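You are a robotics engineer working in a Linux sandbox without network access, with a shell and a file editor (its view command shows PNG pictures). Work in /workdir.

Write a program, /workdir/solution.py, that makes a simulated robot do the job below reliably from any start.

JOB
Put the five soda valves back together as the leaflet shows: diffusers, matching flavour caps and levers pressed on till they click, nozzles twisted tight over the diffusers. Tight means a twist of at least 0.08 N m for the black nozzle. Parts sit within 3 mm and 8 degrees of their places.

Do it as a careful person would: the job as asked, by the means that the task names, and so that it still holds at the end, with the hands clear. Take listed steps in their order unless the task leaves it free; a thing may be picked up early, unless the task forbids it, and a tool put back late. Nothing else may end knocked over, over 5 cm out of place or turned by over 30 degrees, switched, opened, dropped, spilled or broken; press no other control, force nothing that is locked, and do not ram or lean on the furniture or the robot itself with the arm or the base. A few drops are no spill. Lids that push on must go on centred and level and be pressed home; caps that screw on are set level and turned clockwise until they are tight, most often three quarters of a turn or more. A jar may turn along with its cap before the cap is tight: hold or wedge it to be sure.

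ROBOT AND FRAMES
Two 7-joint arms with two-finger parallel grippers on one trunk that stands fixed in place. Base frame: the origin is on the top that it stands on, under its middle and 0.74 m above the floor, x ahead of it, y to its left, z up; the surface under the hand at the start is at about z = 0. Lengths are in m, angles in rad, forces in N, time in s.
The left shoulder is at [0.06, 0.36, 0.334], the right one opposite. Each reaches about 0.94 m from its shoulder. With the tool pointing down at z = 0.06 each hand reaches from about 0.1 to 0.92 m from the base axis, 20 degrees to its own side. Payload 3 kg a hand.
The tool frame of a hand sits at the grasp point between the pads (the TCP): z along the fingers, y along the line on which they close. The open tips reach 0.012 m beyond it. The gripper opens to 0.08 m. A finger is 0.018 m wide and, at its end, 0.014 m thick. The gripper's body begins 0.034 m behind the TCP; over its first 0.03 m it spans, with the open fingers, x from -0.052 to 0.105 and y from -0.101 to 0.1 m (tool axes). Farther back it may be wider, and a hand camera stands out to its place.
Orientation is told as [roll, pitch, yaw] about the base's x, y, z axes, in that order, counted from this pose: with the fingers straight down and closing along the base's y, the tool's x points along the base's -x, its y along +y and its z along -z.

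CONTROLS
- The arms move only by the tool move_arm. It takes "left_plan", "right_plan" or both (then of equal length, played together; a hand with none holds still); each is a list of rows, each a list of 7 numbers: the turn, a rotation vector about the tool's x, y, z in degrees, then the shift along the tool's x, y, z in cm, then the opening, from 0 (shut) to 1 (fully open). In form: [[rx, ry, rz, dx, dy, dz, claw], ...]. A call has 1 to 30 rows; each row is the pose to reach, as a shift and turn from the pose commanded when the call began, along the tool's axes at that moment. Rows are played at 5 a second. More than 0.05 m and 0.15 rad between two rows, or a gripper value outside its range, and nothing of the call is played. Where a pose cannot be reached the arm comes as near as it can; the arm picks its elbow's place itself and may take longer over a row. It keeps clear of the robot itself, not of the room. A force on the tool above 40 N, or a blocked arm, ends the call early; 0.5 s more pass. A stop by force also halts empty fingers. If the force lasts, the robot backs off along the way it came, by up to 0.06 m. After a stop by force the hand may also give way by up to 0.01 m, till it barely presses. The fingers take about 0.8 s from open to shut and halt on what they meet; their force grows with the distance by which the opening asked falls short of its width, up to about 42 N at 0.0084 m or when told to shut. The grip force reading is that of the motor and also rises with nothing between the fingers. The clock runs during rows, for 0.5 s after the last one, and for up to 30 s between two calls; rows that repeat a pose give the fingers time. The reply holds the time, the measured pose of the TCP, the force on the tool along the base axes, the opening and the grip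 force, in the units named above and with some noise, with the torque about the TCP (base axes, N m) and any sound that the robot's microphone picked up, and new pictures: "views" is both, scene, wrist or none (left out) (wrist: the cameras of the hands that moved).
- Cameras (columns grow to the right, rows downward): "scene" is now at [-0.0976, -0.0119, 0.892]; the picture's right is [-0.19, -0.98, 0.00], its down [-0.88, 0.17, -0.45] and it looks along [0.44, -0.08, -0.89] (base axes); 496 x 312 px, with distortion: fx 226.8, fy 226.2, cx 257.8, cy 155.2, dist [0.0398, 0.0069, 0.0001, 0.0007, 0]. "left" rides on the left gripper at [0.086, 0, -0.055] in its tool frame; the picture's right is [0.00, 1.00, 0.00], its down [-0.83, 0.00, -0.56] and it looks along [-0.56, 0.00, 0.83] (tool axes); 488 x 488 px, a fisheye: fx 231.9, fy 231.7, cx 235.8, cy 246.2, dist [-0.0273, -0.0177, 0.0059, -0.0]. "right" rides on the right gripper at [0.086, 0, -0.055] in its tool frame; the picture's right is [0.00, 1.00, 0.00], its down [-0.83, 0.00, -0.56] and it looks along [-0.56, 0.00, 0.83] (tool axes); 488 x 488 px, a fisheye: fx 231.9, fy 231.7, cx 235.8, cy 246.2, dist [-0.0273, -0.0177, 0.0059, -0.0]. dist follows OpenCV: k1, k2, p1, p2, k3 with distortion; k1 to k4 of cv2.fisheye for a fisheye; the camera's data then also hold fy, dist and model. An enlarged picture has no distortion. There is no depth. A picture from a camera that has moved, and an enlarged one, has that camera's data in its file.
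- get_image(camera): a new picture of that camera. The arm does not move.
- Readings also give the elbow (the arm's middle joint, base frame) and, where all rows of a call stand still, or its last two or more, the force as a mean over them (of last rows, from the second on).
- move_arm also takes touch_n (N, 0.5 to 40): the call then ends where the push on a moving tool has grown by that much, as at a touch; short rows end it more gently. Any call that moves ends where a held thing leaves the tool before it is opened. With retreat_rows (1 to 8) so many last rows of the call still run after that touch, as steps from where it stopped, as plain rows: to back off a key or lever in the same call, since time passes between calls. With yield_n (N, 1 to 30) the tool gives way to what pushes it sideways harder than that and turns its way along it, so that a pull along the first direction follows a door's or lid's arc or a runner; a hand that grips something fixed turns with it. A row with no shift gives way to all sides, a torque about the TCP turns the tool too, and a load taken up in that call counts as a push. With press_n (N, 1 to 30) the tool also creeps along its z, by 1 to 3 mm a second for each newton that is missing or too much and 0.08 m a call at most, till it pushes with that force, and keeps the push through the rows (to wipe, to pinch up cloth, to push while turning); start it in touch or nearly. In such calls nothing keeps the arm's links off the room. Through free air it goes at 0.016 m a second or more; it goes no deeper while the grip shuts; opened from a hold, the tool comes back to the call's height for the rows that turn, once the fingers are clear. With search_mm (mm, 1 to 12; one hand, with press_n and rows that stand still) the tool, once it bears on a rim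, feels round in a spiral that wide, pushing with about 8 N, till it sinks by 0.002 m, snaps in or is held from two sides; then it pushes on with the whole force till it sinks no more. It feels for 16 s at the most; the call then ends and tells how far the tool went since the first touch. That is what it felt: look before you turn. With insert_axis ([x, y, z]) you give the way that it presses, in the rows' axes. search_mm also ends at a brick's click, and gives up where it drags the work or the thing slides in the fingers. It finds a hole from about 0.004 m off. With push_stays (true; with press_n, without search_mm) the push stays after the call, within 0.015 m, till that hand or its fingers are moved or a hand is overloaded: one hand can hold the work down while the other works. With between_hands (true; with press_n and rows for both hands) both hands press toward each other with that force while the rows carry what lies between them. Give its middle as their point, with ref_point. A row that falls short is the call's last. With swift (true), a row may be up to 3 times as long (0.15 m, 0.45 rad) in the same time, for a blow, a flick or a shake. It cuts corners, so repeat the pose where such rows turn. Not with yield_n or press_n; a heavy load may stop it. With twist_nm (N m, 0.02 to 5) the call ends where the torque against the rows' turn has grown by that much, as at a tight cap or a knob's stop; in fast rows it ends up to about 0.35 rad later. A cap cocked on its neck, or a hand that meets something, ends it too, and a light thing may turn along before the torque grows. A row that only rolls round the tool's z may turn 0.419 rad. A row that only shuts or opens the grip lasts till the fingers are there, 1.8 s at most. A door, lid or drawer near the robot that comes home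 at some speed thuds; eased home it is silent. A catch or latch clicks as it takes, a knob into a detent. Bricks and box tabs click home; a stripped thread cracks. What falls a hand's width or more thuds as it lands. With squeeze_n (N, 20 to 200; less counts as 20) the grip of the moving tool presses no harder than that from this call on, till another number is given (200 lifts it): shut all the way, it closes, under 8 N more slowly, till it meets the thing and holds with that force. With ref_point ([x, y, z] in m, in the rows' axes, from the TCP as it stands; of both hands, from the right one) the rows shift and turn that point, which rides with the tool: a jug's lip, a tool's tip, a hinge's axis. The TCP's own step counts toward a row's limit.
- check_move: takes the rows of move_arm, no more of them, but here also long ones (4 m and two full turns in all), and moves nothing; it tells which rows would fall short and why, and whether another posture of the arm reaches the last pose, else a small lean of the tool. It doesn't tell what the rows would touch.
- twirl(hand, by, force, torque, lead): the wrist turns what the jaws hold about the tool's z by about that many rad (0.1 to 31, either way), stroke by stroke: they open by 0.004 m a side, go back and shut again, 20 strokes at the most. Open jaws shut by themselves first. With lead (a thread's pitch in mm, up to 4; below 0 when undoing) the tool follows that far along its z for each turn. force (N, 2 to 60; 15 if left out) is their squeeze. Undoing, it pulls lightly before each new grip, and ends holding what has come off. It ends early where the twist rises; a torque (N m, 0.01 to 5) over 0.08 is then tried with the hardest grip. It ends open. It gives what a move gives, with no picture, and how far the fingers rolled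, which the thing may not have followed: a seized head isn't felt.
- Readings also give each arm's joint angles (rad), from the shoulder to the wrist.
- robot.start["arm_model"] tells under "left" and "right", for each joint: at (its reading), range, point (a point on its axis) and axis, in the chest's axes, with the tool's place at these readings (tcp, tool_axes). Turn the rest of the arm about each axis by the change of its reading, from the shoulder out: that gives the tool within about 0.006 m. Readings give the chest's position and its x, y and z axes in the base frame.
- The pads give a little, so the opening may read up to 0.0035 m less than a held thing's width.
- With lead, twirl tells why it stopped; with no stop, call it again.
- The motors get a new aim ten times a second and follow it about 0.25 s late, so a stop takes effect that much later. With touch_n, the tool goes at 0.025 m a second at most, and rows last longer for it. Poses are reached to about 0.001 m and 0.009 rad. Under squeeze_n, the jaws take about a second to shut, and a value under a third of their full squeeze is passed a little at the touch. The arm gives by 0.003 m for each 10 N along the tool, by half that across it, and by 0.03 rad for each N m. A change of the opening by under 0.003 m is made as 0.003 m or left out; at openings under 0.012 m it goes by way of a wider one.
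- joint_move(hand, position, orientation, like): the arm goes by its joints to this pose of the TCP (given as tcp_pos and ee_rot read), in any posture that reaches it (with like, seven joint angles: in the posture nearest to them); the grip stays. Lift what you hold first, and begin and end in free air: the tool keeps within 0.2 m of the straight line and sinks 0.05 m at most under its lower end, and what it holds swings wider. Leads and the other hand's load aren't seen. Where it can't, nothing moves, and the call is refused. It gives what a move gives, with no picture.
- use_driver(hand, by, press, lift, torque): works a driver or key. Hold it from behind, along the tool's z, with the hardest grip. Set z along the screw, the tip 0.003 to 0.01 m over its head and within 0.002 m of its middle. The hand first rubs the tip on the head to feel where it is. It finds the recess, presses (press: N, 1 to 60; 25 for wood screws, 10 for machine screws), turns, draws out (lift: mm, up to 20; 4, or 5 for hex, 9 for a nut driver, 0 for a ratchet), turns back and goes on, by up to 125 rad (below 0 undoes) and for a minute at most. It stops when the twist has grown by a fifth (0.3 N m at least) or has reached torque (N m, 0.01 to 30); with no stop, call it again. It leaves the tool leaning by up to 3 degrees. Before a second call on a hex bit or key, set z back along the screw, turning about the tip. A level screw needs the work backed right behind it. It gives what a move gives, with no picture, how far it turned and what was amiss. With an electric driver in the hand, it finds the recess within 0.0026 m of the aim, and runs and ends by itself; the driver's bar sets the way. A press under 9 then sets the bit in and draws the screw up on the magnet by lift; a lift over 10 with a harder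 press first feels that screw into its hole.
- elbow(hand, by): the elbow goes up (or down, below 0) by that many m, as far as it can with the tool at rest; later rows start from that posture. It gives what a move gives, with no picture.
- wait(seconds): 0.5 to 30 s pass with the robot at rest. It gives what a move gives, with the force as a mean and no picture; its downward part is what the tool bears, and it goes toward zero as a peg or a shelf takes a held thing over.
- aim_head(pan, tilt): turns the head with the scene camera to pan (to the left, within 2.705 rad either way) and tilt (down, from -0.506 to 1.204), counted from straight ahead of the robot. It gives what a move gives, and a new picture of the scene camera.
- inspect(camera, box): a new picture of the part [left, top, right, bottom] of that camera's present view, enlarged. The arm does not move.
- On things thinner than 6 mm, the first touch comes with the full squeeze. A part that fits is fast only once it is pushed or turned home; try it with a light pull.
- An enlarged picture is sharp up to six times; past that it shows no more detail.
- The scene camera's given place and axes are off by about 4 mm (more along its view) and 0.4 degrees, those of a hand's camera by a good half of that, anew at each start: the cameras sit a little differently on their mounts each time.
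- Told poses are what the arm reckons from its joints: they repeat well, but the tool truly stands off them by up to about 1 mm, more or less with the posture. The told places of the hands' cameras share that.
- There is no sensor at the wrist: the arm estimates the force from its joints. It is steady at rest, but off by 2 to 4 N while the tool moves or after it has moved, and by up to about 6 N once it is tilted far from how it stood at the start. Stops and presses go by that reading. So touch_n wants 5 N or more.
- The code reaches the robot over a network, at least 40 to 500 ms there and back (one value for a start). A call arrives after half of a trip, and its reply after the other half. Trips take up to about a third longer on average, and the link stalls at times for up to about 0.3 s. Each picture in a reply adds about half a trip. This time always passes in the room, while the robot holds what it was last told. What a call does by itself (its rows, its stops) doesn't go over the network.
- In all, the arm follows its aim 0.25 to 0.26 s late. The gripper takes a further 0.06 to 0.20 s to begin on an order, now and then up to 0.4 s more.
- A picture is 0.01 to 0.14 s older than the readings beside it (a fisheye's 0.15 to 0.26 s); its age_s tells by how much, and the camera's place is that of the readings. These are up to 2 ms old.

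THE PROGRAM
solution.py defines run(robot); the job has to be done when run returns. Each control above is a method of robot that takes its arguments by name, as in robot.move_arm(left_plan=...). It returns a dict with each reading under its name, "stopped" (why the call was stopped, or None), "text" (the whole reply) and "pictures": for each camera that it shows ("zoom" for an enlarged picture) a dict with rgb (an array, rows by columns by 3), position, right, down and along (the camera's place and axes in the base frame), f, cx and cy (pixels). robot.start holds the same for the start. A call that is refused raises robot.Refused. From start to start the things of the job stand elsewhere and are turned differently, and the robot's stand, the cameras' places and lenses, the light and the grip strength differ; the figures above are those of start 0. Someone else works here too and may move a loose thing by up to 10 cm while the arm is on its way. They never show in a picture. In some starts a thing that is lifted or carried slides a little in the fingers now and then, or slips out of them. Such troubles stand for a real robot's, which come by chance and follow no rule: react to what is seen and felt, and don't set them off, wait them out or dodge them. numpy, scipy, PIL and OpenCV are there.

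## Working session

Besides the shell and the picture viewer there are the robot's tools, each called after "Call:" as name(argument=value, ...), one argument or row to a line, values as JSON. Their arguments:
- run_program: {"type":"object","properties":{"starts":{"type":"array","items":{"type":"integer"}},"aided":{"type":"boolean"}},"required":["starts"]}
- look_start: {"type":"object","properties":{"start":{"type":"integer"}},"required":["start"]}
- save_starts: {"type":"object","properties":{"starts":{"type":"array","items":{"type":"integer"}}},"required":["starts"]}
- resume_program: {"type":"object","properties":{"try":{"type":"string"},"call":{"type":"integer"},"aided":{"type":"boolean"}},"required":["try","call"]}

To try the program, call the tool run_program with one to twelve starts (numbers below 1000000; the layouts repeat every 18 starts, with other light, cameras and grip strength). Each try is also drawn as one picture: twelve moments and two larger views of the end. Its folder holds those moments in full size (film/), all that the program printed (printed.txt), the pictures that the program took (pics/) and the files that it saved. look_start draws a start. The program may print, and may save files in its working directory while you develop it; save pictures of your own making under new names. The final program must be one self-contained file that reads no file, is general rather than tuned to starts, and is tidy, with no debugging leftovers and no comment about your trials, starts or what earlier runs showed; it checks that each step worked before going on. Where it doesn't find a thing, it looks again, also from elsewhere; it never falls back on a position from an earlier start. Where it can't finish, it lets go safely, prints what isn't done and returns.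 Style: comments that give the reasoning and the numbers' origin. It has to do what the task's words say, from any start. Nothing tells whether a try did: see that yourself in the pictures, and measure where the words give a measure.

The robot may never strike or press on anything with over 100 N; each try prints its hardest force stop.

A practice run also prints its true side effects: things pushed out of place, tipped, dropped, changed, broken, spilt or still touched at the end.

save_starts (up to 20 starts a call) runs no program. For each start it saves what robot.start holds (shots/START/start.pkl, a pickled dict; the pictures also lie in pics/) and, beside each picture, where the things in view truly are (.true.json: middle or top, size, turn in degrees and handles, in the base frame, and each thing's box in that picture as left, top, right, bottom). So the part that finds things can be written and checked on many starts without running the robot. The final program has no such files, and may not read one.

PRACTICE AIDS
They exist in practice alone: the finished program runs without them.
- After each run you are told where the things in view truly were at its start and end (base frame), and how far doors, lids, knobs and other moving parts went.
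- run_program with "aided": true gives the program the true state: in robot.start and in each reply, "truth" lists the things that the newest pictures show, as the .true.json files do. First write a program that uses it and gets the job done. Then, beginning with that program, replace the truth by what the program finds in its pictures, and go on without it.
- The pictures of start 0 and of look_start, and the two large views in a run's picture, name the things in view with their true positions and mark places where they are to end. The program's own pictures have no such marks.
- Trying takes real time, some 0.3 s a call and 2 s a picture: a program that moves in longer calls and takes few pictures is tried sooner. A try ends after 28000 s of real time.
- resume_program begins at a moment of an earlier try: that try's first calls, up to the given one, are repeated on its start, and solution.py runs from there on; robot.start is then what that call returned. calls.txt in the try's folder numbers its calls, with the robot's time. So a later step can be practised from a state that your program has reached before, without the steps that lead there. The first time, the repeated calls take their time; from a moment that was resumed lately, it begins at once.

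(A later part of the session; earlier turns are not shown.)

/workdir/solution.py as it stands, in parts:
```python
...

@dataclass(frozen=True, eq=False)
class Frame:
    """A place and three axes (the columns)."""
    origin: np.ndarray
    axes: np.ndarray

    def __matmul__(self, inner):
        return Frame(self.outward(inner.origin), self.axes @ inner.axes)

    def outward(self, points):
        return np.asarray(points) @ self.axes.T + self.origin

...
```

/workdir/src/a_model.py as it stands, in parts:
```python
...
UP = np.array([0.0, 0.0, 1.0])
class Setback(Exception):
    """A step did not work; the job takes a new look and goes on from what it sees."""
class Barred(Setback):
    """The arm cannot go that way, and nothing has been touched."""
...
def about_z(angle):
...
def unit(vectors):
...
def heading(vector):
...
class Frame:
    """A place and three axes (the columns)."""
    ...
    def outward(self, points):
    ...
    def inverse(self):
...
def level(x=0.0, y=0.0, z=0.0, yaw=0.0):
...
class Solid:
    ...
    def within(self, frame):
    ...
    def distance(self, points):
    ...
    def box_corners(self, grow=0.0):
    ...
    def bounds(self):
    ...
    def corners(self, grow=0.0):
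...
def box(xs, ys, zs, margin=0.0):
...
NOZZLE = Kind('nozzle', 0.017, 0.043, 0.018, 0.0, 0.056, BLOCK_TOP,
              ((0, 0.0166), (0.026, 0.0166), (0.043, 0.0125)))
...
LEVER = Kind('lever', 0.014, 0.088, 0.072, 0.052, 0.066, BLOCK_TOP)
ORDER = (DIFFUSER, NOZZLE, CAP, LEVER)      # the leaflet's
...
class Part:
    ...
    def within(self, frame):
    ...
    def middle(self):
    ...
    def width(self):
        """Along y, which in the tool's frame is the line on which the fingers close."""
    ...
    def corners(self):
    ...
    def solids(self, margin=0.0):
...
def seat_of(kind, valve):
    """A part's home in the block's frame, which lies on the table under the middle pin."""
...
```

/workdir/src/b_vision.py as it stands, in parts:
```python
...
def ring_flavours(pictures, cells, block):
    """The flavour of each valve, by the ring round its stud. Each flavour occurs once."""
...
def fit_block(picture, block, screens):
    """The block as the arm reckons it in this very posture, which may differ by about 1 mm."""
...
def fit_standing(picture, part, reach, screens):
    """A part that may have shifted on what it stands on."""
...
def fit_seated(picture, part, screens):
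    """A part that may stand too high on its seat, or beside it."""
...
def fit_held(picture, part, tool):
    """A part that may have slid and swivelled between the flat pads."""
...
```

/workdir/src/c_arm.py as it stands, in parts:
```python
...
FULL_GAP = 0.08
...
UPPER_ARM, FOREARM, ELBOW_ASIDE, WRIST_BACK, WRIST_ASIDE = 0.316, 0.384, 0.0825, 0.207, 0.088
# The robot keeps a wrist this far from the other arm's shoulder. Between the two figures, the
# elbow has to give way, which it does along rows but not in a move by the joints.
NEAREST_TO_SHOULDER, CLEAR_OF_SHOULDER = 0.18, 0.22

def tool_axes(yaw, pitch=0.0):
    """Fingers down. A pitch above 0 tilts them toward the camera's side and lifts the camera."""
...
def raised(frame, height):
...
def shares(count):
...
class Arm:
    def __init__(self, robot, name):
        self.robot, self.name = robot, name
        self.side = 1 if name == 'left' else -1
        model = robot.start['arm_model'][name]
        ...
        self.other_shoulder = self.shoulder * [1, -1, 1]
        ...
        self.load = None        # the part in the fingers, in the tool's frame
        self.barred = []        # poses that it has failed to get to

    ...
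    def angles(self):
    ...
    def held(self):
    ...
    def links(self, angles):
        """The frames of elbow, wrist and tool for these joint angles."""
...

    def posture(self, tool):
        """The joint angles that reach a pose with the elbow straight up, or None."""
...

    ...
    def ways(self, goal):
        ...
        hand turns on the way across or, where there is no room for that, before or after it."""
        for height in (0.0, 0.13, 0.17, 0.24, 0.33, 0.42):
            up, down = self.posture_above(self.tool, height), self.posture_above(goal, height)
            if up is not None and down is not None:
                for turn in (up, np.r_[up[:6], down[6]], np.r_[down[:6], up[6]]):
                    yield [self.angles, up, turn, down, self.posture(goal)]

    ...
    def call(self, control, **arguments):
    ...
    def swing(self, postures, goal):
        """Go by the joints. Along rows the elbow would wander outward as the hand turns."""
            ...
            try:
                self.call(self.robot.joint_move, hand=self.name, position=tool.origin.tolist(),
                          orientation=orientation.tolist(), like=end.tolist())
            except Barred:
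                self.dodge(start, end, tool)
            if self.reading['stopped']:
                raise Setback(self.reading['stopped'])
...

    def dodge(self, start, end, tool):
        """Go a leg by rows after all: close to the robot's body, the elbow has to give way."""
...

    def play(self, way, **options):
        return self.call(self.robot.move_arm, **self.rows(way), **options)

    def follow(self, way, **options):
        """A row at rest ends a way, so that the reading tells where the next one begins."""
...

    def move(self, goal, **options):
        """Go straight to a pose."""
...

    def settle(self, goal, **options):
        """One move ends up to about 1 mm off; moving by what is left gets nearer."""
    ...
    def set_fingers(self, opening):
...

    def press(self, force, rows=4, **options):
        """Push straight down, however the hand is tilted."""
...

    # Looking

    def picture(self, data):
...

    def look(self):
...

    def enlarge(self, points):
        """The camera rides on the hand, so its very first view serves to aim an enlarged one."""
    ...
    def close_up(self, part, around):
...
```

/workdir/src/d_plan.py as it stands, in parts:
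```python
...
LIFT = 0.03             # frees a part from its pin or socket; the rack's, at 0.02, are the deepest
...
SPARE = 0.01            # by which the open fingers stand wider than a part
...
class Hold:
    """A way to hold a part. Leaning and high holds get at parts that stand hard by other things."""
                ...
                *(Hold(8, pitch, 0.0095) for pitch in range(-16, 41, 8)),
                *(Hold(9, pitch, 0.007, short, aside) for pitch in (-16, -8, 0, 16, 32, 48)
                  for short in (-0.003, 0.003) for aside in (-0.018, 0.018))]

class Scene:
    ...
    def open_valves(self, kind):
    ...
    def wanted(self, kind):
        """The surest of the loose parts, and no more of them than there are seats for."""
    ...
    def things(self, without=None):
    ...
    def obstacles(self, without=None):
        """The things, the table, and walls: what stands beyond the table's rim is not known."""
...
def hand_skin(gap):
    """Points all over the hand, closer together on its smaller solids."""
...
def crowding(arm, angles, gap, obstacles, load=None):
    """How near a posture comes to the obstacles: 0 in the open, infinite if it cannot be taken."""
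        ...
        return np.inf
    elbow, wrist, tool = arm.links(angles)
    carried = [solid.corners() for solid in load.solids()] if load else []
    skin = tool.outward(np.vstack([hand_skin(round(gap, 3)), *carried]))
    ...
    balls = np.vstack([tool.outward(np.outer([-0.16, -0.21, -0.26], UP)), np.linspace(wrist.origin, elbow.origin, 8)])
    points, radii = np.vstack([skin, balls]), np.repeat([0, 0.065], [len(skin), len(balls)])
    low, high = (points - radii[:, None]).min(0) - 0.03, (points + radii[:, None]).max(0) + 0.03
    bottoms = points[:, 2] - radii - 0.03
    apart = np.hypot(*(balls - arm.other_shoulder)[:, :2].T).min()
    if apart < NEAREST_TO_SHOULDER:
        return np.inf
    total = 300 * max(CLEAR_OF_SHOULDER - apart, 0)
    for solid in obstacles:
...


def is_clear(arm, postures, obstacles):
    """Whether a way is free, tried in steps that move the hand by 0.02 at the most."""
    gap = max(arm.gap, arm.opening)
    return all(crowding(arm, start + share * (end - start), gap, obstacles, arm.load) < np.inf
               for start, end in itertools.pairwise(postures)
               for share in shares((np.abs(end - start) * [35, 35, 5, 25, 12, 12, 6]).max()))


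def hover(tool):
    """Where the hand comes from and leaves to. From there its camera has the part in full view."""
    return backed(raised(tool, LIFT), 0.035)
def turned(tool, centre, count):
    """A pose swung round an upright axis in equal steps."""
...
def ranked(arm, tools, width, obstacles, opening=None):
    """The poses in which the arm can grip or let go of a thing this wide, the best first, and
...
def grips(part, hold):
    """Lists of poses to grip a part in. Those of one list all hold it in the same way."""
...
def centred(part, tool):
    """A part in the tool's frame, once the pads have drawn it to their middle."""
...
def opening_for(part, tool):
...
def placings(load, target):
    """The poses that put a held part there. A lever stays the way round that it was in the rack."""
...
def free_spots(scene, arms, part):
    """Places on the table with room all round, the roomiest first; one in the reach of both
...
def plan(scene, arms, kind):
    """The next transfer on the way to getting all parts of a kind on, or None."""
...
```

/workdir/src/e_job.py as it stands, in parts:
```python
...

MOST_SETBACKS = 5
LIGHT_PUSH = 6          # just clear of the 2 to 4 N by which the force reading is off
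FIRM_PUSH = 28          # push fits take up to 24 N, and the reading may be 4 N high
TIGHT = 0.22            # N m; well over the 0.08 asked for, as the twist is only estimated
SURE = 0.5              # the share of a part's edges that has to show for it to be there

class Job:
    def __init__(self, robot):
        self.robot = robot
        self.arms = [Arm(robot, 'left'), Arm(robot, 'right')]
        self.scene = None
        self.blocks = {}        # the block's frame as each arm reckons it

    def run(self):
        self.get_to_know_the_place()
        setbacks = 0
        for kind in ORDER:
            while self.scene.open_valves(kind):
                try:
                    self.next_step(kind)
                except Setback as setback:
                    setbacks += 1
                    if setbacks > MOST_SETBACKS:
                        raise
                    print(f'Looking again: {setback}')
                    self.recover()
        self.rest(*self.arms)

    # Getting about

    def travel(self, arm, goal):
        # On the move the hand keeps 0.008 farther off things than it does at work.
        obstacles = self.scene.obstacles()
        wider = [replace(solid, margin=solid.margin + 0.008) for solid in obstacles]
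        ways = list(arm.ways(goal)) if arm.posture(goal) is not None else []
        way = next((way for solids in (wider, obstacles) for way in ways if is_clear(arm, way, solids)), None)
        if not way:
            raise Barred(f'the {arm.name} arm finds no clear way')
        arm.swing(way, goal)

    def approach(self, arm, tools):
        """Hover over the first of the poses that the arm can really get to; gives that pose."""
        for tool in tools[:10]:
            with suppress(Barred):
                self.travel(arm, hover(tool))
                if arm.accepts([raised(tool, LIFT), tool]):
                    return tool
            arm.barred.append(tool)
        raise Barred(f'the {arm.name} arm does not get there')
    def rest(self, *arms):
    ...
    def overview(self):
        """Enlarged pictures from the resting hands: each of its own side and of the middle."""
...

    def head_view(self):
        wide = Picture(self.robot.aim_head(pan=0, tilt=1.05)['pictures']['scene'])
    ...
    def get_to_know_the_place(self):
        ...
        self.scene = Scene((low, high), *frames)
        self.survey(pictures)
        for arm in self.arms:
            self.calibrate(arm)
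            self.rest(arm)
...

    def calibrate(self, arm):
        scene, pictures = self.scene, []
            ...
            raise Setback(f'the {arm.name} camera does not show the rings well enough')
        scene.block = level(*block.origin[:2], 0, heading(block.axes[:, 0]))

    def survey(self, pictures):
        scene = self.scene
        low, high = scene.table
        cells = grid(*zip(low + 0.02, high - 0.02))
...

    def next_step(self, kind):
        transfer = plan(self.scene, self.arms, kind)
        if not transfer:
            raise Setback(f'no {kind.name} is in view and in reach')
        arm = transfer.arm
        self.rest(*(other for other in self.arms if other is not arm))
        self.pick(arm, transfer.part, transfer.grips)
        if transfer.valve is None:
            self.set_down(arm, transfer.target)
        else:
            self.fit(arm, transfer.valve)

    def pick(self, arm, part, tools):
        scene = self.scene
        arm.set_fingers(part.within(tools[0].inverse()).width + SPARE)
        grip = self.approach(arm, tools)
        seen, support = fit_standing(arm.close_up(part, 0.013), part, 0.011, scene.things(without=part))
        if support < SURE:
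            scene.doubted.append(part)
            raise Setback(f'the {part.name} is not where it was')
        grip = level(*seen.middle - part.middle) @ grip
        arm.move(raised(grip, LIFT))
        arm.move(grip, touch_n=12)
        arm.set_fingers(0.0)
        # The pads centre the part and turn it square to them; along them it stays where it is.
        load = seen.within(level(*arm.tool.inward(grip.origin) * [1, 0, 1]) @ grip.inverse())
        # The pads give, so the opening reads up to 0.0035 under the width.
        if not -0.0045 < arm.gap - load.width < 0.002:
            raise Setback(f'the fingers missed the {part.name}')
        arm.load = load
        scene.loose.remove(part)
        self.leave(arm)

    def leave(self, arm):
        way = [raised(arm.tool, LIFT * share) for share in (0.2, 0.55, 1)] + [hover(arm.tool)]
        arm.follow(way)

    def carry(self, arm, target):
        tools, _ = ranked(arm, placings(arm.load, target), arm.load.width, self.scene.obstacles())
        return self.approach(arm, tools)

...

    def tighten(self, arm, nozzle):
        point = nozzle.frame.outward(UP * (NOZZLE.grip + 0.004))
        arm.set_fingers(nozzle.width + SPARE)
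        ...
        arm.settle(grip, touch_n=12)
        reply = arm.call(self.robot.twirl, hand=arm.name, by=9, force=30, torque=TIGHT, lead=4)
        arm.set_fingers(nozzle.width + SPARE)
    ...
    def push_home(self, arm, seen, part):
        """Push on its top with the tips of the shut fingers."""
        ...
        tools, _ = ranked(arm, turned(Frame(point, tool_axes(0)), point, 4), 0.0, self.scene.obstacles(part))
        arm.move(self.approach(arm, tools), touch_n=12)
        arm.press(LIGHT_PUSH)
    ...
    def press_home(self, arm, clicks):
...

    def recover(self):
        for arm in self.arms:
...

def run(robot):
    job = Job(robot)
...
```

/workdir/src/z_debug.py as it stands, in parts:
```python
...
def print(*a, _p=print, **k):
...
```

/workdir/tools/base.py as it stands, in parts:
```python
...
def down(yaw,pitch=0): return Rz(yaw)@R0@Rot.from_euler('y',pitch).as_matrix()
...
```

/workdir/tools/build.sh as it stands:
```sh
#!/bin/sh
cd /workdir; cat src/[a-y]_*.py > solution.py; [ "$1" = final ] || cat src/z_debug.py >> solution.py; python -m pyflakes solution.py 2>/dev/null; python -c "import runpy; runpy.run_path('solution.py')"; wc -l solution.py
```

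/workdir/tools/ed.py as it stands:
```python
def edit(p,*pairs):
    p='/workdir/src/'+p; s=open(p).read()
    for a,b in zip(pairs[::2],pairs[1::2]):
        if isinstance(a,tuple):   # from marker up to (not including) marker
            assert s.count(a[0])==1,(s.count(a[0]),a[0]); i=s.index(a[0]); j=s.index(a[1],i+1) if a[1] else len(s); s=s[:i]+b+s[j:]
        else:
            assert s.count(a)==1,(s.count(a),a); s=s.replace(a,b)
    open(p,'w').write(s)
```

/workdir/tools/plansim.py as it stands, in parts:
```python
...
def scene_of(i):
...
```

```bash
cd /workdir; sed -i 's/CLEAR_OF_SHOULDER = 0.18, 0.22/CLEAR_OF_SHOULDER = 0.172, 0.22/' src/c_arm.py; cat > /tmp/p.py <<'E'
exec(open('/workdir/tools/plansim.py').read().split("def sim")[0])
sc,arms=scene_of(14); part=min(sc.loose,key=lambda p:np.linalg.norm(p.middle[:2]-[.206,-.329]))
obs=sc.obstacles(without=part); a=arms[0]
for pitch in (-16,-12,-8,-4,0,24,32,40,48):
  for short in (-.003,.003):
    for aside in (-.018,0,.018):
      for k,t in enumerate(grips(part,Hold(0,pitch,.007,short,aside))[0]):
        P=t.outward(hand_skin(round(opening_for(part,t),3)))
        lo,hi=P.min(0)-.02,P.max(0)+.02
        d=min(((s.distance(P)-s.margin).min(),j) for j,s in enumerate(obs) if (s.bounds[0]<hi).all() and (s.bounds[1]>lo).all() and s.bounds[1][2]>0)
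        if d[0]>-0.001:
            q=a.posture(t); ap=None
            if q is not None:
                e,w,_=a.links(q); balls = np.vstack([t.outward(np.outer([-0.16, -0.21, -0.26], UP)), np.linspace(w.origin, e.origin, 8)]); ap=np.hypot(*(balls - a.other_shoulder)[:, :2].T)[:5].round(3)
            print(pitch,short,aside,k*10,round(d[0]*1000),d[1],ap,[round(ranked(x,[t],part.width,obs,opening_for(part,t))[1],1) for x in arms])
E
OMP_NUM_THREADS=1 python3 /tmp/p.py | sed 's/np.float64//g'
```

```text
-12 -0.003 -0.018 170 -1 10 [0.19  0.199 0.209 0.199 0.22 ] [(inf), (inf)]
-12 -0.003 -0.018 200 -1 1 [0.184 0.194 0.205 0.199 0.225] [(inf), (inf)]
-12 -0.003 0 180 -1 1 [0.185 0.195 0.205 0.19  0.212] [(inf), (inf)]
-12 -0.003 0.018 190 -1 1 [0.186 0.196 0.207 0.186 0.206] [(inf), (inf)]
-12 0.003 -0.018 170 -1 1 [0.184 0.194 0.203 0.195 0.218] [(inf), (inf)]
-12 0.003 -0.018 200 -1 1 [0.178 0.188 0.199 0.194 0.221] [(inf), (inf)]
-12 0.003 0 180 -1 1 [0.179 0.189 0.199 0.186 0.208] [(inf), (inf)]
-12 0.003 0.018 190 -1 1 [0.18  0.19  0.201 0.182 0.202] [(inf), (inf)]
-8 -0.003 -0.018 170 2 10 [0.179 0.186 0.192 0.194 0.218] [(26.4), (inf)]
-8 -0.003 -0.018 200 2 1 [0.173 0.18  0.187 0.194 0.221] [(30.5), (inf)]
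-8 -0.003 0 180 5 33 [0.174 0.181 0.188 0.184 0.208] [(28.9), (inf)]
-8 -0.003 0.018 180 0 4 [0.172 0.179 0.186 0.175 0.197] [(inf), (inf)]
-8 -0.003 0.018 190 2 1 [0.175 0.182 0.189 0.179 0.201] [(28.7), (inf)]
-8 0.003 -0.018 170 2 1 [0.174 0.18  0.187 0.191 0.215] [(29.2), (inf)]
-8 0.003 -0.018 190 0 8 [0.17  0.177 0.184 0.19  0.217] [(inf), (inf)]
-8 0.003 -0.018 200 0 33 [0.167 0.174 0.181 0.19  0.217] [(inf), (inf)]
-8 0.003 0 160 0 33 [0.166 0.172 0.178 0.177 0.2  ] [(inf), (inf)]
-8 0.003 0 190 0 8 [0.168 0.175 0.182 0.182 0.206] [(inf), (inf)]
-8 0.003 0 200 0 8 [0.168 0.175 0.182 0.183 0.208] [(inf), (inf)]
-8 0.003 0.018 190 1 33 [0.169 0.176 0.183 0.175 0.197] [(inf), (inf)]
-8 0.003 0.018 200 0 8 [0.171 0.178 0.185 0.178 0.201] [(inf), (inf)]
-4 -0.003 -0.018 170 4 1 [0.169 0.173 0.176 0.191 0.216] [(inf), (inf)]
-4 -0.003 -0.018 190 2 8 [0.165 0.168 0.172 0.19  0.217] [(inf), (inf)]
-4 -0.003 -0.018 200 2 33 [0.162 0.165 0.169 0.189 0.216] [(inf), (inf)]
-4 -0.003 0 160 2 33 [0.161 0.164 0.167 0.176 0.201] [(inf), (inf)]
-4 -0.003 0 170 0 33 [0.162 0.166 0.169 0.178 0.202] [(inf), (inf)]
-4 -0.003 0 180 1 33 [0.163 0.166 0.17  0.179 0.204] [(inf), (inf)]
-4 -0.003 0 190 2 8 [0.163 0.167 0.17  0.181 0.206] [(inf), (inf)]
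-4 -0.003 0 200 2 33 [0.163 0.167 0.17  0.182 0.207] [(inf), (inf)]
-4 -0.003 0.018 180 0 33 [0.161 0.164 0.168 0.169 0.193] [(inf), (inf)]
-4 -0.003 0.018 190 4 33 [0.164 0.167 0.171 0.173 0.196] [(inf), (inf)]
-4 -0.003 0.018 200 -1 1 [0.166 0.17  0.173 0.176 0.199] [(inf), (inf)]
-4 0.003 -0.018 170 3 33 [0.164 0.167 0.17  0.188 0.214] [(inf), (inf)]
-4 0.003 -0.018 180 -1 33 [0.162 0.165 0.168 0.187 0.214] [(inf), (inf)]
0 -0.003 -0.018 170 5 1 [0.159 0.159 0.159 0.189 0.215] [(inf), (inf)]
0 -0.003 -0.018 180 2 33 [0.157 0.157 0.157 0.187 0.214] [(inf), (inf)]
0 -0.003 -0.018 190 0 33 [0.154 0.154 0.154 0.186 0.213] [(inf), (inf)]
0 -0.003 0 190 0 33 [0.152 0.152 0.152 0.175 0.202] [(inf), (inf)]
0 -0.003 0.018 190 0 33 [0.153 0.153 0.153 0.167 0.191] [(inf), (inf)]
0 -0.003 0.018 200 0 1 [0.156 0.156 0.156 0.169 0.193] [(inf), (inf)]
0 0.003 -0.018 170 1 33 [0.154 0.154 0.154 0.186 0.213] [(inf), (inf)]
```

```bash
cd /workdir/tools && python3 - <<'E'
from ed import edit
edit('d_plan.py',
"for pitch in (-16, -8, 0, 16, 32, 48)", "for pitch in (-18, -10, 0, 16, 32, 48)",
"for aside in (-0.018, 0.018))]", "for aside in (0, -0.018, 0.018))]",
("    elbow, wrist, tool = arm.links(angles)\n", "    points, radii ="),
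'''    apart = arm.off_other_shoulder(angles)
    if apart < NEAREST_TO_SHOULDER:
        return np.inf
    carried = [solid.corners() for solid in load.solids()] if load else []
    skin = arm.links(angles)[2].outward(np.vstack([hand_skin(round(gap, 3)), *carried]))
    balls = arm.balls(angles)
''',
"np.repeat([0, 0.065], [len(skin), len(balls)])", "np.repeat([0, BALL_RADIUS], [len(skin), len(balls)])",
("    apart = np.hypot(*(balls", "    total = 300"), "",
("def is_clear(", "def hover("),
'''def is_clear(arm, postures, obstacles):
    """Whether a way is free, tried in steps that move the hand by 0.02 at the most."""
    gap = max(arm.gap, arm.opening)
    steps = (start + share * (end - start) for start, end in itertools.pairwise(postures)
             for share in shares((np.abs(end - start) * [35, 35, 5, 25, 12, 12, 6]).max()))
    return all(arm.off_other_shoulder(angles) > CLEAR_OF_SHOULDER - 0.005
               and crowding(arm, angles, gap, obstacles, arm.load) < np.inf for angles in steps)


''')
edit('c_arm.py',
"# The robot keeps a wrist", "BALL_RADIUS = 0.065     # a row of such balls covers the housings of wrist and forearm\n# The robot keeps a wrist",
"    def posture(self, tool):", '''    def balls(self, angles):
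        elbow, wrist, tool = self.links(angles)
        return np.vstack([tool.outward(np.outer([-0.16, -0.21, -0.26], UP)),
                          np.linspace(wrist.origin, elbow.origin, 8)])

    def off_other_shoulder(self, angles):
        return np.hypot(*(self.balls(angles) - self.other_shoulder)[:, :2].T).min()

    def gate(self, angles):
        """For a posture hard by the other shoulder, a pose farther out and higher up; else None."""
        tool, lack = self.links(angles)[2], CLEAR_OF_SHOULDER - self.off_other_shoulder(angles)
        out = np.r_[unit((tool.origin - self.other_shoulder)[:2]), 1]
        return level(*(lack + 0.025) * out) @ tool if lack > 0 else None

    def posture(self, tool):''',
("            try:\n                self.call(self.robot.joint_move", "            if self.reading['stopped']:"),
'''            self.call(self.robot.joint_move, hand=self.name, position=tool.origin.tolist(),
                      orientation=orientation.tolist(), like=end.tolist())
''',
("    def dodge(", "    def play("), "",
("    def follow(", "    def move("),
'''    def follow(self, way, slack=0.005, **options):
        """A row at rest ends a way, so that the reading tells where the next one begins."""
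        reply = self.play(way + way[-1:], **options)
        if reply['stopped'] or np.linalg.norm(self.tool.origin - way[-1].origin) > slack:
            raise Setback(reply['stopped'] or f'the {self.name} arm fell short')

''')
edit('e_job.py',
"MOST_SETBACKS = 5", "MOST_SETBACKS = 8",
("    def run(self):", "    # Getting about"),
'''    def run(self):
        self.get_to_know_the_place()
        for kind in ORDER:
            while self.scene.open_valves(kind) or self.unchecked:
                self.persist(self.next_step, kind)
        self.persist(self.rest, *self.arms)

    def persist(self, step, *arguments):
        """After a setback the hands are taken out of the way, and the step begins with a new look."""
        for again in itertools.count():
            try:
                if again:
                    self.withdraw()
                    self.survey()
                return step(*arguments)
            except Setback as setback:
                self.setbacks += 1
                if self.setbacks > MOST_SETBACKS:
                    raise
                print(f'Looking again: {setback}')

''',
"        self.blocks = {}        # the block's frame as each arm reckons it\n",
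'''        self.blocks = {}        # the block's frame as each arm reckons it
        self.unchecked = {}     # seats whose part is not yet seen to be home, and who put it there
        self.setbacks = 0
''',
("    def travel(", "    def approach("),
'''    def travel(self, arm, goal):
        if way_out := arm.gate(arm.angles):
            arm.move(way_out, touch_n=BUMP)
        if abs(arm.angles[2]) > 0.3:
            arm.call(self.robot.elbow, hand=arm.name, by=0.3)
        way_in = arm.gate(arm.posture(goal)) if arm.posture(goal) is not None else None
        # On the move the hand keeps 0.008 farther off things than it does at work, if it can.
        obstacles = self.scene.obstacles()
        wider = [replace(solid, margin=solid.margin + 0.008) for solid in obstacles]
        ways = list(arm.ways(way_in or goal))
        way = next((way for solids in (wider, obstacles) for way in ways if is_clear(arm, way, solids)), None)
        if not way:
            raise Barred(f'the {arm.name} arm finds no clear way')
        arm.swing(way, way_in or goal)
        if way_in:
            arm.move(goal, touch_n=BUMP)

''',
"    # Looking\n", '''    def withdraw(self):
        for arm in self.arms:
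            if not arm.resting:
                if not arm.load:
                    arm.set_fingers(min(arm.gap + 0.008, FULL_GAP))
                with suppress(Setback):
                    self.leave(arm)
                if arm.load:
                    self.set_down(arm, arm.source)
                self.rest(arm)

    # Looking
''',
"    def head_view(self):", '''    def tour(self):
        """More pictures, from lower down and from places that change with each setback."""
        pictures, shift = [], about_z(2.0 * self.setbacks) @ [0.05, 0, 0]
        for arm in self.arms:
            for x, y in ((0.33, 0.45), (0.55, 0.4), (0.33, 0.1)):
                spot = shift + [x, arm.side * y, 0]
                with suppress(Barred):
                    self.travel(arm, Frame(spot + 0.38 * UP, arm.rest.axes))
                    pictures.append(arm.enlarge(spot + box(*2 * [(-0.28, 0.28)], (0, 0)).box_corners()))
            self.rest(arm)
        return pictures

    def head_view(self):''',
("        self.survey(pictures)\n        for arm in self.arms:\n            self.calibrate", "    def calibrate("),
'''        self.map_parts(pictures)
        for arm in self.arms:
            self.persist(self.calibrate, arm)
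        self.scene.flavours = ring_flavours(self.overview(), cells, self.scene.block)
        self.persist(self.survey)

''',
("    def survey(self, pictures):", "        scene = self.scene\n        low, high"),
'''    def survey(self):
        """Map the loose parts; if one is missing, look from elsewhere too."""
        scene, pictures = self.scene, self.overview()
        self.map_parts(pictures)
        if scene.flavours and any(len(scene.wanted(kind)) < len(scene.open_valves(kind)) for kind in ORDER):
            scene.doubted.clear()
            self.map_parts(pictures + self.tour())

    def map_parts(self, pictures):
''',
"        scene.block = level(*block.origin[:2], 0, heading(block.axes[:, 0]))\n",
"        scene.block = level(*block.origin[:2], 0, heading(block.axes[:, 0]))\n        self.rest(arm)\n",
("    def next_step(", "    def tighten("),
'''    def next_step(self, kind):
        scene = self.scene
        for seat, arm in self.unchecked.items():
            self.reach_for(arm, scene.fitted[seat])
            return self.secure(arm, seat)
        if not scene.open_valves(kind):
            return None
        transfer = plan(scene, self.arms, kind)
        if not transfer:
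            for arm in self.arms:
                arm.barred.clear()
            raise Setback(f'no {kind.name} is in view and in reach')
        arm = transfer.arm
        self.rest(*(other for other in self.arms if other is not arm))
        self.pick(arm, transfer.part, transfer.grips)
        if transfer.valve is None:
            return self.set_down(arm, transfer.target)
        self.fit(arm, transfer.valve)
        return self.secure(arm, (kind, transfer.valve))

    def pick(self, arm, part, tools):
        scene = self.scene
        arm.set_fingers(opening_for(part, tools[0]))
        grip = self.approach(arm, tools)
        seen, support = fit_standing(arm.close_up(part, 0.013), part, 0.011, scene.things(without=part))
        if support < SURE:
            scene.doubted.append(part)
            raise Setback(f'the {part.name} is not where it was')
        grip = level(*seen.middle - part.middle) @ grip
        arm.move(raised(grip, LIFT))
        arm.move(grip, touch_n=BUMP)
        arm.set_fingers(0.0)
        # The pads centre the part and turn it square to them; along them it stays where it is.
        load = centred(seen, Frame(arm.tool.origin, grip.axes))
        # The pads give, so the opening reads up to 0.0035 under the width.
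        if not -0.0045 < arm.gap - load.width < 0.002:
            raise Setback(f'the fingers missed the {part.name}')
        arm.load, arm.source = load, seen.frame
        scene.loose.remove(part)
        self.leave(arm)

    def leave(self, arm):
        # After a push the arm's aim lies some mm deeper than the hand, and the rows count from it.
        way = [raised(arm.tool, LIFT * share) for share in (0.2, 0.55, 1)] + [hover(arm.tool)]
        arm.follow(way, slack=0.015)

    def carry(self, arm, target):
        tools, _ = ranked(arm, placings(arm.load, target), arm.load.width, self.scene.obstacles())
        return self.approach(arm, tools)

    def aim(self, arm, target):
        """See how the part lies in the fingers by now; gives the pose that puts it on the target."""
        part, _ = fit_held(arm.close_up(arm.held, 0.008), arm.held, arm.tool)
        arm.load = part.within(arm.tool.inverse())
        # A round part may face any way, so the hand turns by the least that sets its axis right.
        axes = Rotation.from_rotvec(np.cross(part.axis, target.axes[:, 2])).as_matrix() @ part.frame.axes
        return Frame(target.origin, target.axes if part.kind is LEVER else axes) @ arm.load.frame.inverse()

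    def let_go(self, arm):
        load, arm.load = arm.load, None
        arm.set_fingers(load.width + SPARE)
        self.leave(arm)

    def set_down(self, arm, target):
        self.carry(arm, target)
        tool = self.aim(arm, target)
        arm.move(raised(tool, LIFT), touch_n=BUMP)
        if arm.load.kind is LEVER:
            arm.press(10, search_mm=5)      # back into its socket in the rack
        else:
            arm.move(raised(tool, 0.008), touch_n=BUMP)
        arm.press(LIGHT_PUSH, rows=8)
        self.scene.loose.append(replace(arm.load, frame=target))
        self.let_go(arm)

    def fit(self, arm, valve):
        scene, load, kind = self.scene, arm.load, arm.load.kind
        self.carry(arm, scene.seat(kind, valve))
        for search in (4, 6, 9):
            clicks = arm.clicks
            block = fit_block(arm.look(), self.blocks[arm], scene.things() + arm.held.solids())
            seat = block @ seat_of(kind, valve)
            if self.put_on(arm, seat, search) and (kind is NOZZLE or self.press_home(arm, clicks)):
                scene.fitted[kind, valve] = replace(load, frame=seat)
                self.unchecked[kind, valve] = arm
                return self.let_go(arm)
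            self.leave(arm)
        raise Setback(f'the {load.name} does not go on')

    def put_on(self, arm, seat, search):
        """Lower the held part into the mouth of its seat; tells whether it went in."""
        kind, home = arm.load.kind, self.aim(arm, seat)
        arm.move(raised(home, LIFT + 0.003), touch_n=BUMP)
        arm.settle(raised(home, kind.mouth - kind.seat + 0.005), touch_n=BUMP)
        arm.press(LIGHT_PUSH, rows=10)
        if arm.held.frame.origin[2] > kind.mouth - 0.002:
            arm.press(10, search_mm=search)
        if kind is not NOZZLE and arm.held.frame.origin[2] > kind.seat + 0.004:
            arm.press(LIGHT_PUSH + 2, rows=8)
        return arm.held.frame.origin[2] < kind.mouth - 0.001

    def secure(self, arm, seat):
        """Look at a part on its seat, and twist or push it till it is fast and right down."""
        scene = self.scene
        part = scene.fitted[seat]
        fast = part.kind is not NOZZLE      # the others were heard to click
        for _ in range(4):
            seen, support = fit_seated(arm.close_up(part, 0.01), part, scene.things(without=part))
            if support < (LIKELY if fast else SURE):
                del scene.fitted[seat], self.unchecked[seat]
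                raise Setback(f'the {part.name} is not on its seat')
            if fast and seen.bottom - part.bottom < 0.003:
                break
            fast = self.tighten(arm, part) if part.kind is NOZZLE else self.push_home(arm, seen, part)
            self.leave(arm)
        else:
            print(f'The {part.name} on the {scene.flavours[seat[1]]} valve may not be fast.')
        del self.unchecked[seat]

    def reach_for(self, arm, part):
        """Hover over a part on the block with the fingers open; gives the pose to grip it in."""
        point = part.frame.outward(UP * (part.kind.grip + 0.004))
        arm.set_fingers(2 * part.kind.radius + SPARE)
        tools = turned(Frame(point, tool_axes(0)), point, 12)
        return self.approach(arm, ranked(arm, tools, 2 * part.kind.radius, self.scene.obstacles(part))[0])

''',
("        point = nozzle.frame.outward", "        reply = arm.call(self.robot.twirl"),
"        arm.settle(self.reach_for(arm, nozzle), touch_n=BUMP)\n",
"arm.move(self.approach(arm, tools), touch_n=12)", "arm.move(self.approach(arm, tools), touch_n=BUMP)",
("    def recover(self):", "def run(robot)"), "\n",
"FIRM_PUSH = 28 ", "BUMP = 12               # a push that ends a move near things; the reading may be off by up to 6 N\nFIRM_PUSH = 28 ",
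"\n\nclass Job:", "LIKELY = 0.36           # or, if it was heard or felt there; an empty seat yields up to a third\n\n\nclass Job:",
)
edit('c_arm.py',"        self.barred = [] ", "        self.source = None      # and where it was taken from\n        self.barred = [] ")
E
cd /workdir; tools/build.sh; python3 -c "import solution"; sed -n 1,14p src/e_job.py;  tail -22 src/e_job.py
```

```text
1636 solution.py

# ------------------------------------------------------------------------------------ the job

MOST_SETBACKS = 8
LIGHT_PUSH = 6          # just clear of the 2 to 4 N by which the force reading is off
BUMP = 12               # a push that ends a move near things; the reading may be off by up to 6 N
FIRM_PUSH = 28          # push fits take up to 24 N, and the reading may be 4 N high
TIGHT = 0.22            # N m; well over the 0.08 asked for, as the twist is only estimated
SURE = 0.5              # the share of a part's edges that has to show for it to be there
LIKELY = 0.36           # or, if it was heard or felt there; an empty seat yields up to a third


class Job:
    def __init__(self, robot):
        arm.set_fingers(0.0)
        tools, _ = ranked(arm, turned(Frame(point, tool_axes(0)), point, 4), 0.0, self.scene.obstacles(part))
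        arm.move(self.approach(arm, tools), touch_n=BUMP)
        arm.press(LIGHT_PUSH)
        return self.press_home(arm, clicks)

    def press_home(self, arm, clicks):
        for force in (16, 22, FIRM_PUSH):
            arm.press(force)
            if arm.clicks > clicks:
                break
        # The arm gives under a push, so its aim lies deeper than the hand; this takes that back.
        arm.press(LIGHT_PUSH)
        return arm.clicks > clicks


def run(robot):
    job = Job(robot)
    try:
        job.run()
    except Setback as setback:
        print(f'Not finished: {setback}')
```

```bash
cd /workdir/tools && python3 - <<'E'
from ed import edit
edit('c_arm.py',
'''        for height in (0.0, 0.13, 0.17, 0.24, 0.33, 0.42):
''','''        end = self.posture(goal)
        for height in (0.0, 0.13, 0.17, 0.24, 0.33, 0.42):
''',
"if up is not None and down is not None:", "if all(angles is not None for angles in (up, down, end)):",
"down, self.posture(goal)]", "down, end]")
edit('e_job.py',
"\n\nclass Job:", '''

@dataclass
class Fitting:
    """A part that has been brought to its seat, but is not yet seen to be home."""
    arm: Arm
    seat: tuple         # kind and valve
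    fast: bool = False  # it has clicked, or the twist has risen


class Job:''',
("        self.unchecked = {}", "        self.setbacks = 0"), "        self.fitting = None\n",
"or self.unchecked:", "or self.fitting:",
"                    self.set_down(arm, arm.source)\n", "                    self.put_away(arm)\n",
("        for seat, arm in self.unchecked.items():", "        transfer = plan("),
'''        if self.fitting:
            self.reach_for(self.fitting.arm, scene.fitted[self.fitting.seat])
            self.secure()
            return
''',
("            return self.set_down(arm, transfer.target)", "    def pick("),
'''            self.set_down(arm, transfer.target)
        else:
            self.fit(arm, transfer.valve)
            self.secure()

''',
("    def fit(self, arm, valve):", "    def put_on("),
'''    def put_away(self, arm):
        """Rid the hand of a part that does not go on, so that it can be gripped anew."""
        load, obstacles = arm.load, self.scene.obstacles()
        spots = [] if load.kind is LEVER else free_spots(self.scene, [arm], load)
        self.set_down(arm, next((spot for spot in spots if ranked(arm, placings(load, spot), load.width, obstacles)[0]),
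                                arm.source))

    def fit(self, arm, valve):
        scene, load, kind = self.scene, arm.load, arm.load.kind
        self.carry(arm, scene.seat(kind, valve))
        for search in (4, 6, 9):
            clicks = arm.clicks
            block = fit_block(arm.look(), self.blocks[arm], scene.things() + arm.held.solids())
            seat = block @ seat_of(kind, valve)
            # From here on the part may be on its seat, whatever else happens.
            scene.fitted[kind, valve] = replace(load, frame=seat)
            self.fitting = Fitting(arm, (kind, valve))
            if self.put_on(arm, seat, search):
                self.fitting.fast = kind is not NOZZLE and self.press_home(arm, clicks)
                if self.fitting.fast or kind is NOZZLE:
                    self.let_go(arm)
                    return
            self.leave(arm)
        raise Setback(f'the {load.name} does not go on')

''',
("    def secure(", "    def reach_for("),
'''    def secure(self):
        """Look at the part on its seat, and twist or push it till it is fast and right down."""
        scene, fitting, arm = self.scene, self.fitting, self.fitting.arm
        part = scene.fitted[fitting.seat]
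        for _ in range(4):
            seen, support = fit_seated(arm.close_up(part, 0.01), part, scene.things(without=part))
            if support < (LIKELY if fitting.fast else SURE):
                del scene.fitted[fitting.seat]
                self.fitting = None
                raise Setback(f'the {part.name} is not on its seat')
            if fitting.fast and seen.bottom - part.bottom < 0.003:
                break
            fitting.fast = self.tighten(arm, part) if part.kind is NOZZLE else self.push_home(arm, seen, part)
            self.leave(arm)
        else:
            print(f'The {part.name} on the {scene.flavours[fitting.seat[1]]} valve may not be fast.')
        self.fitting = None

''')
E
cd /workdir; tools/build.sh; python3 -m pyflakes solution.py 2>&1 | head; python3 -c "import solution"
```

```text
1656 solution.py
python3.13: No module named pyflakes
```

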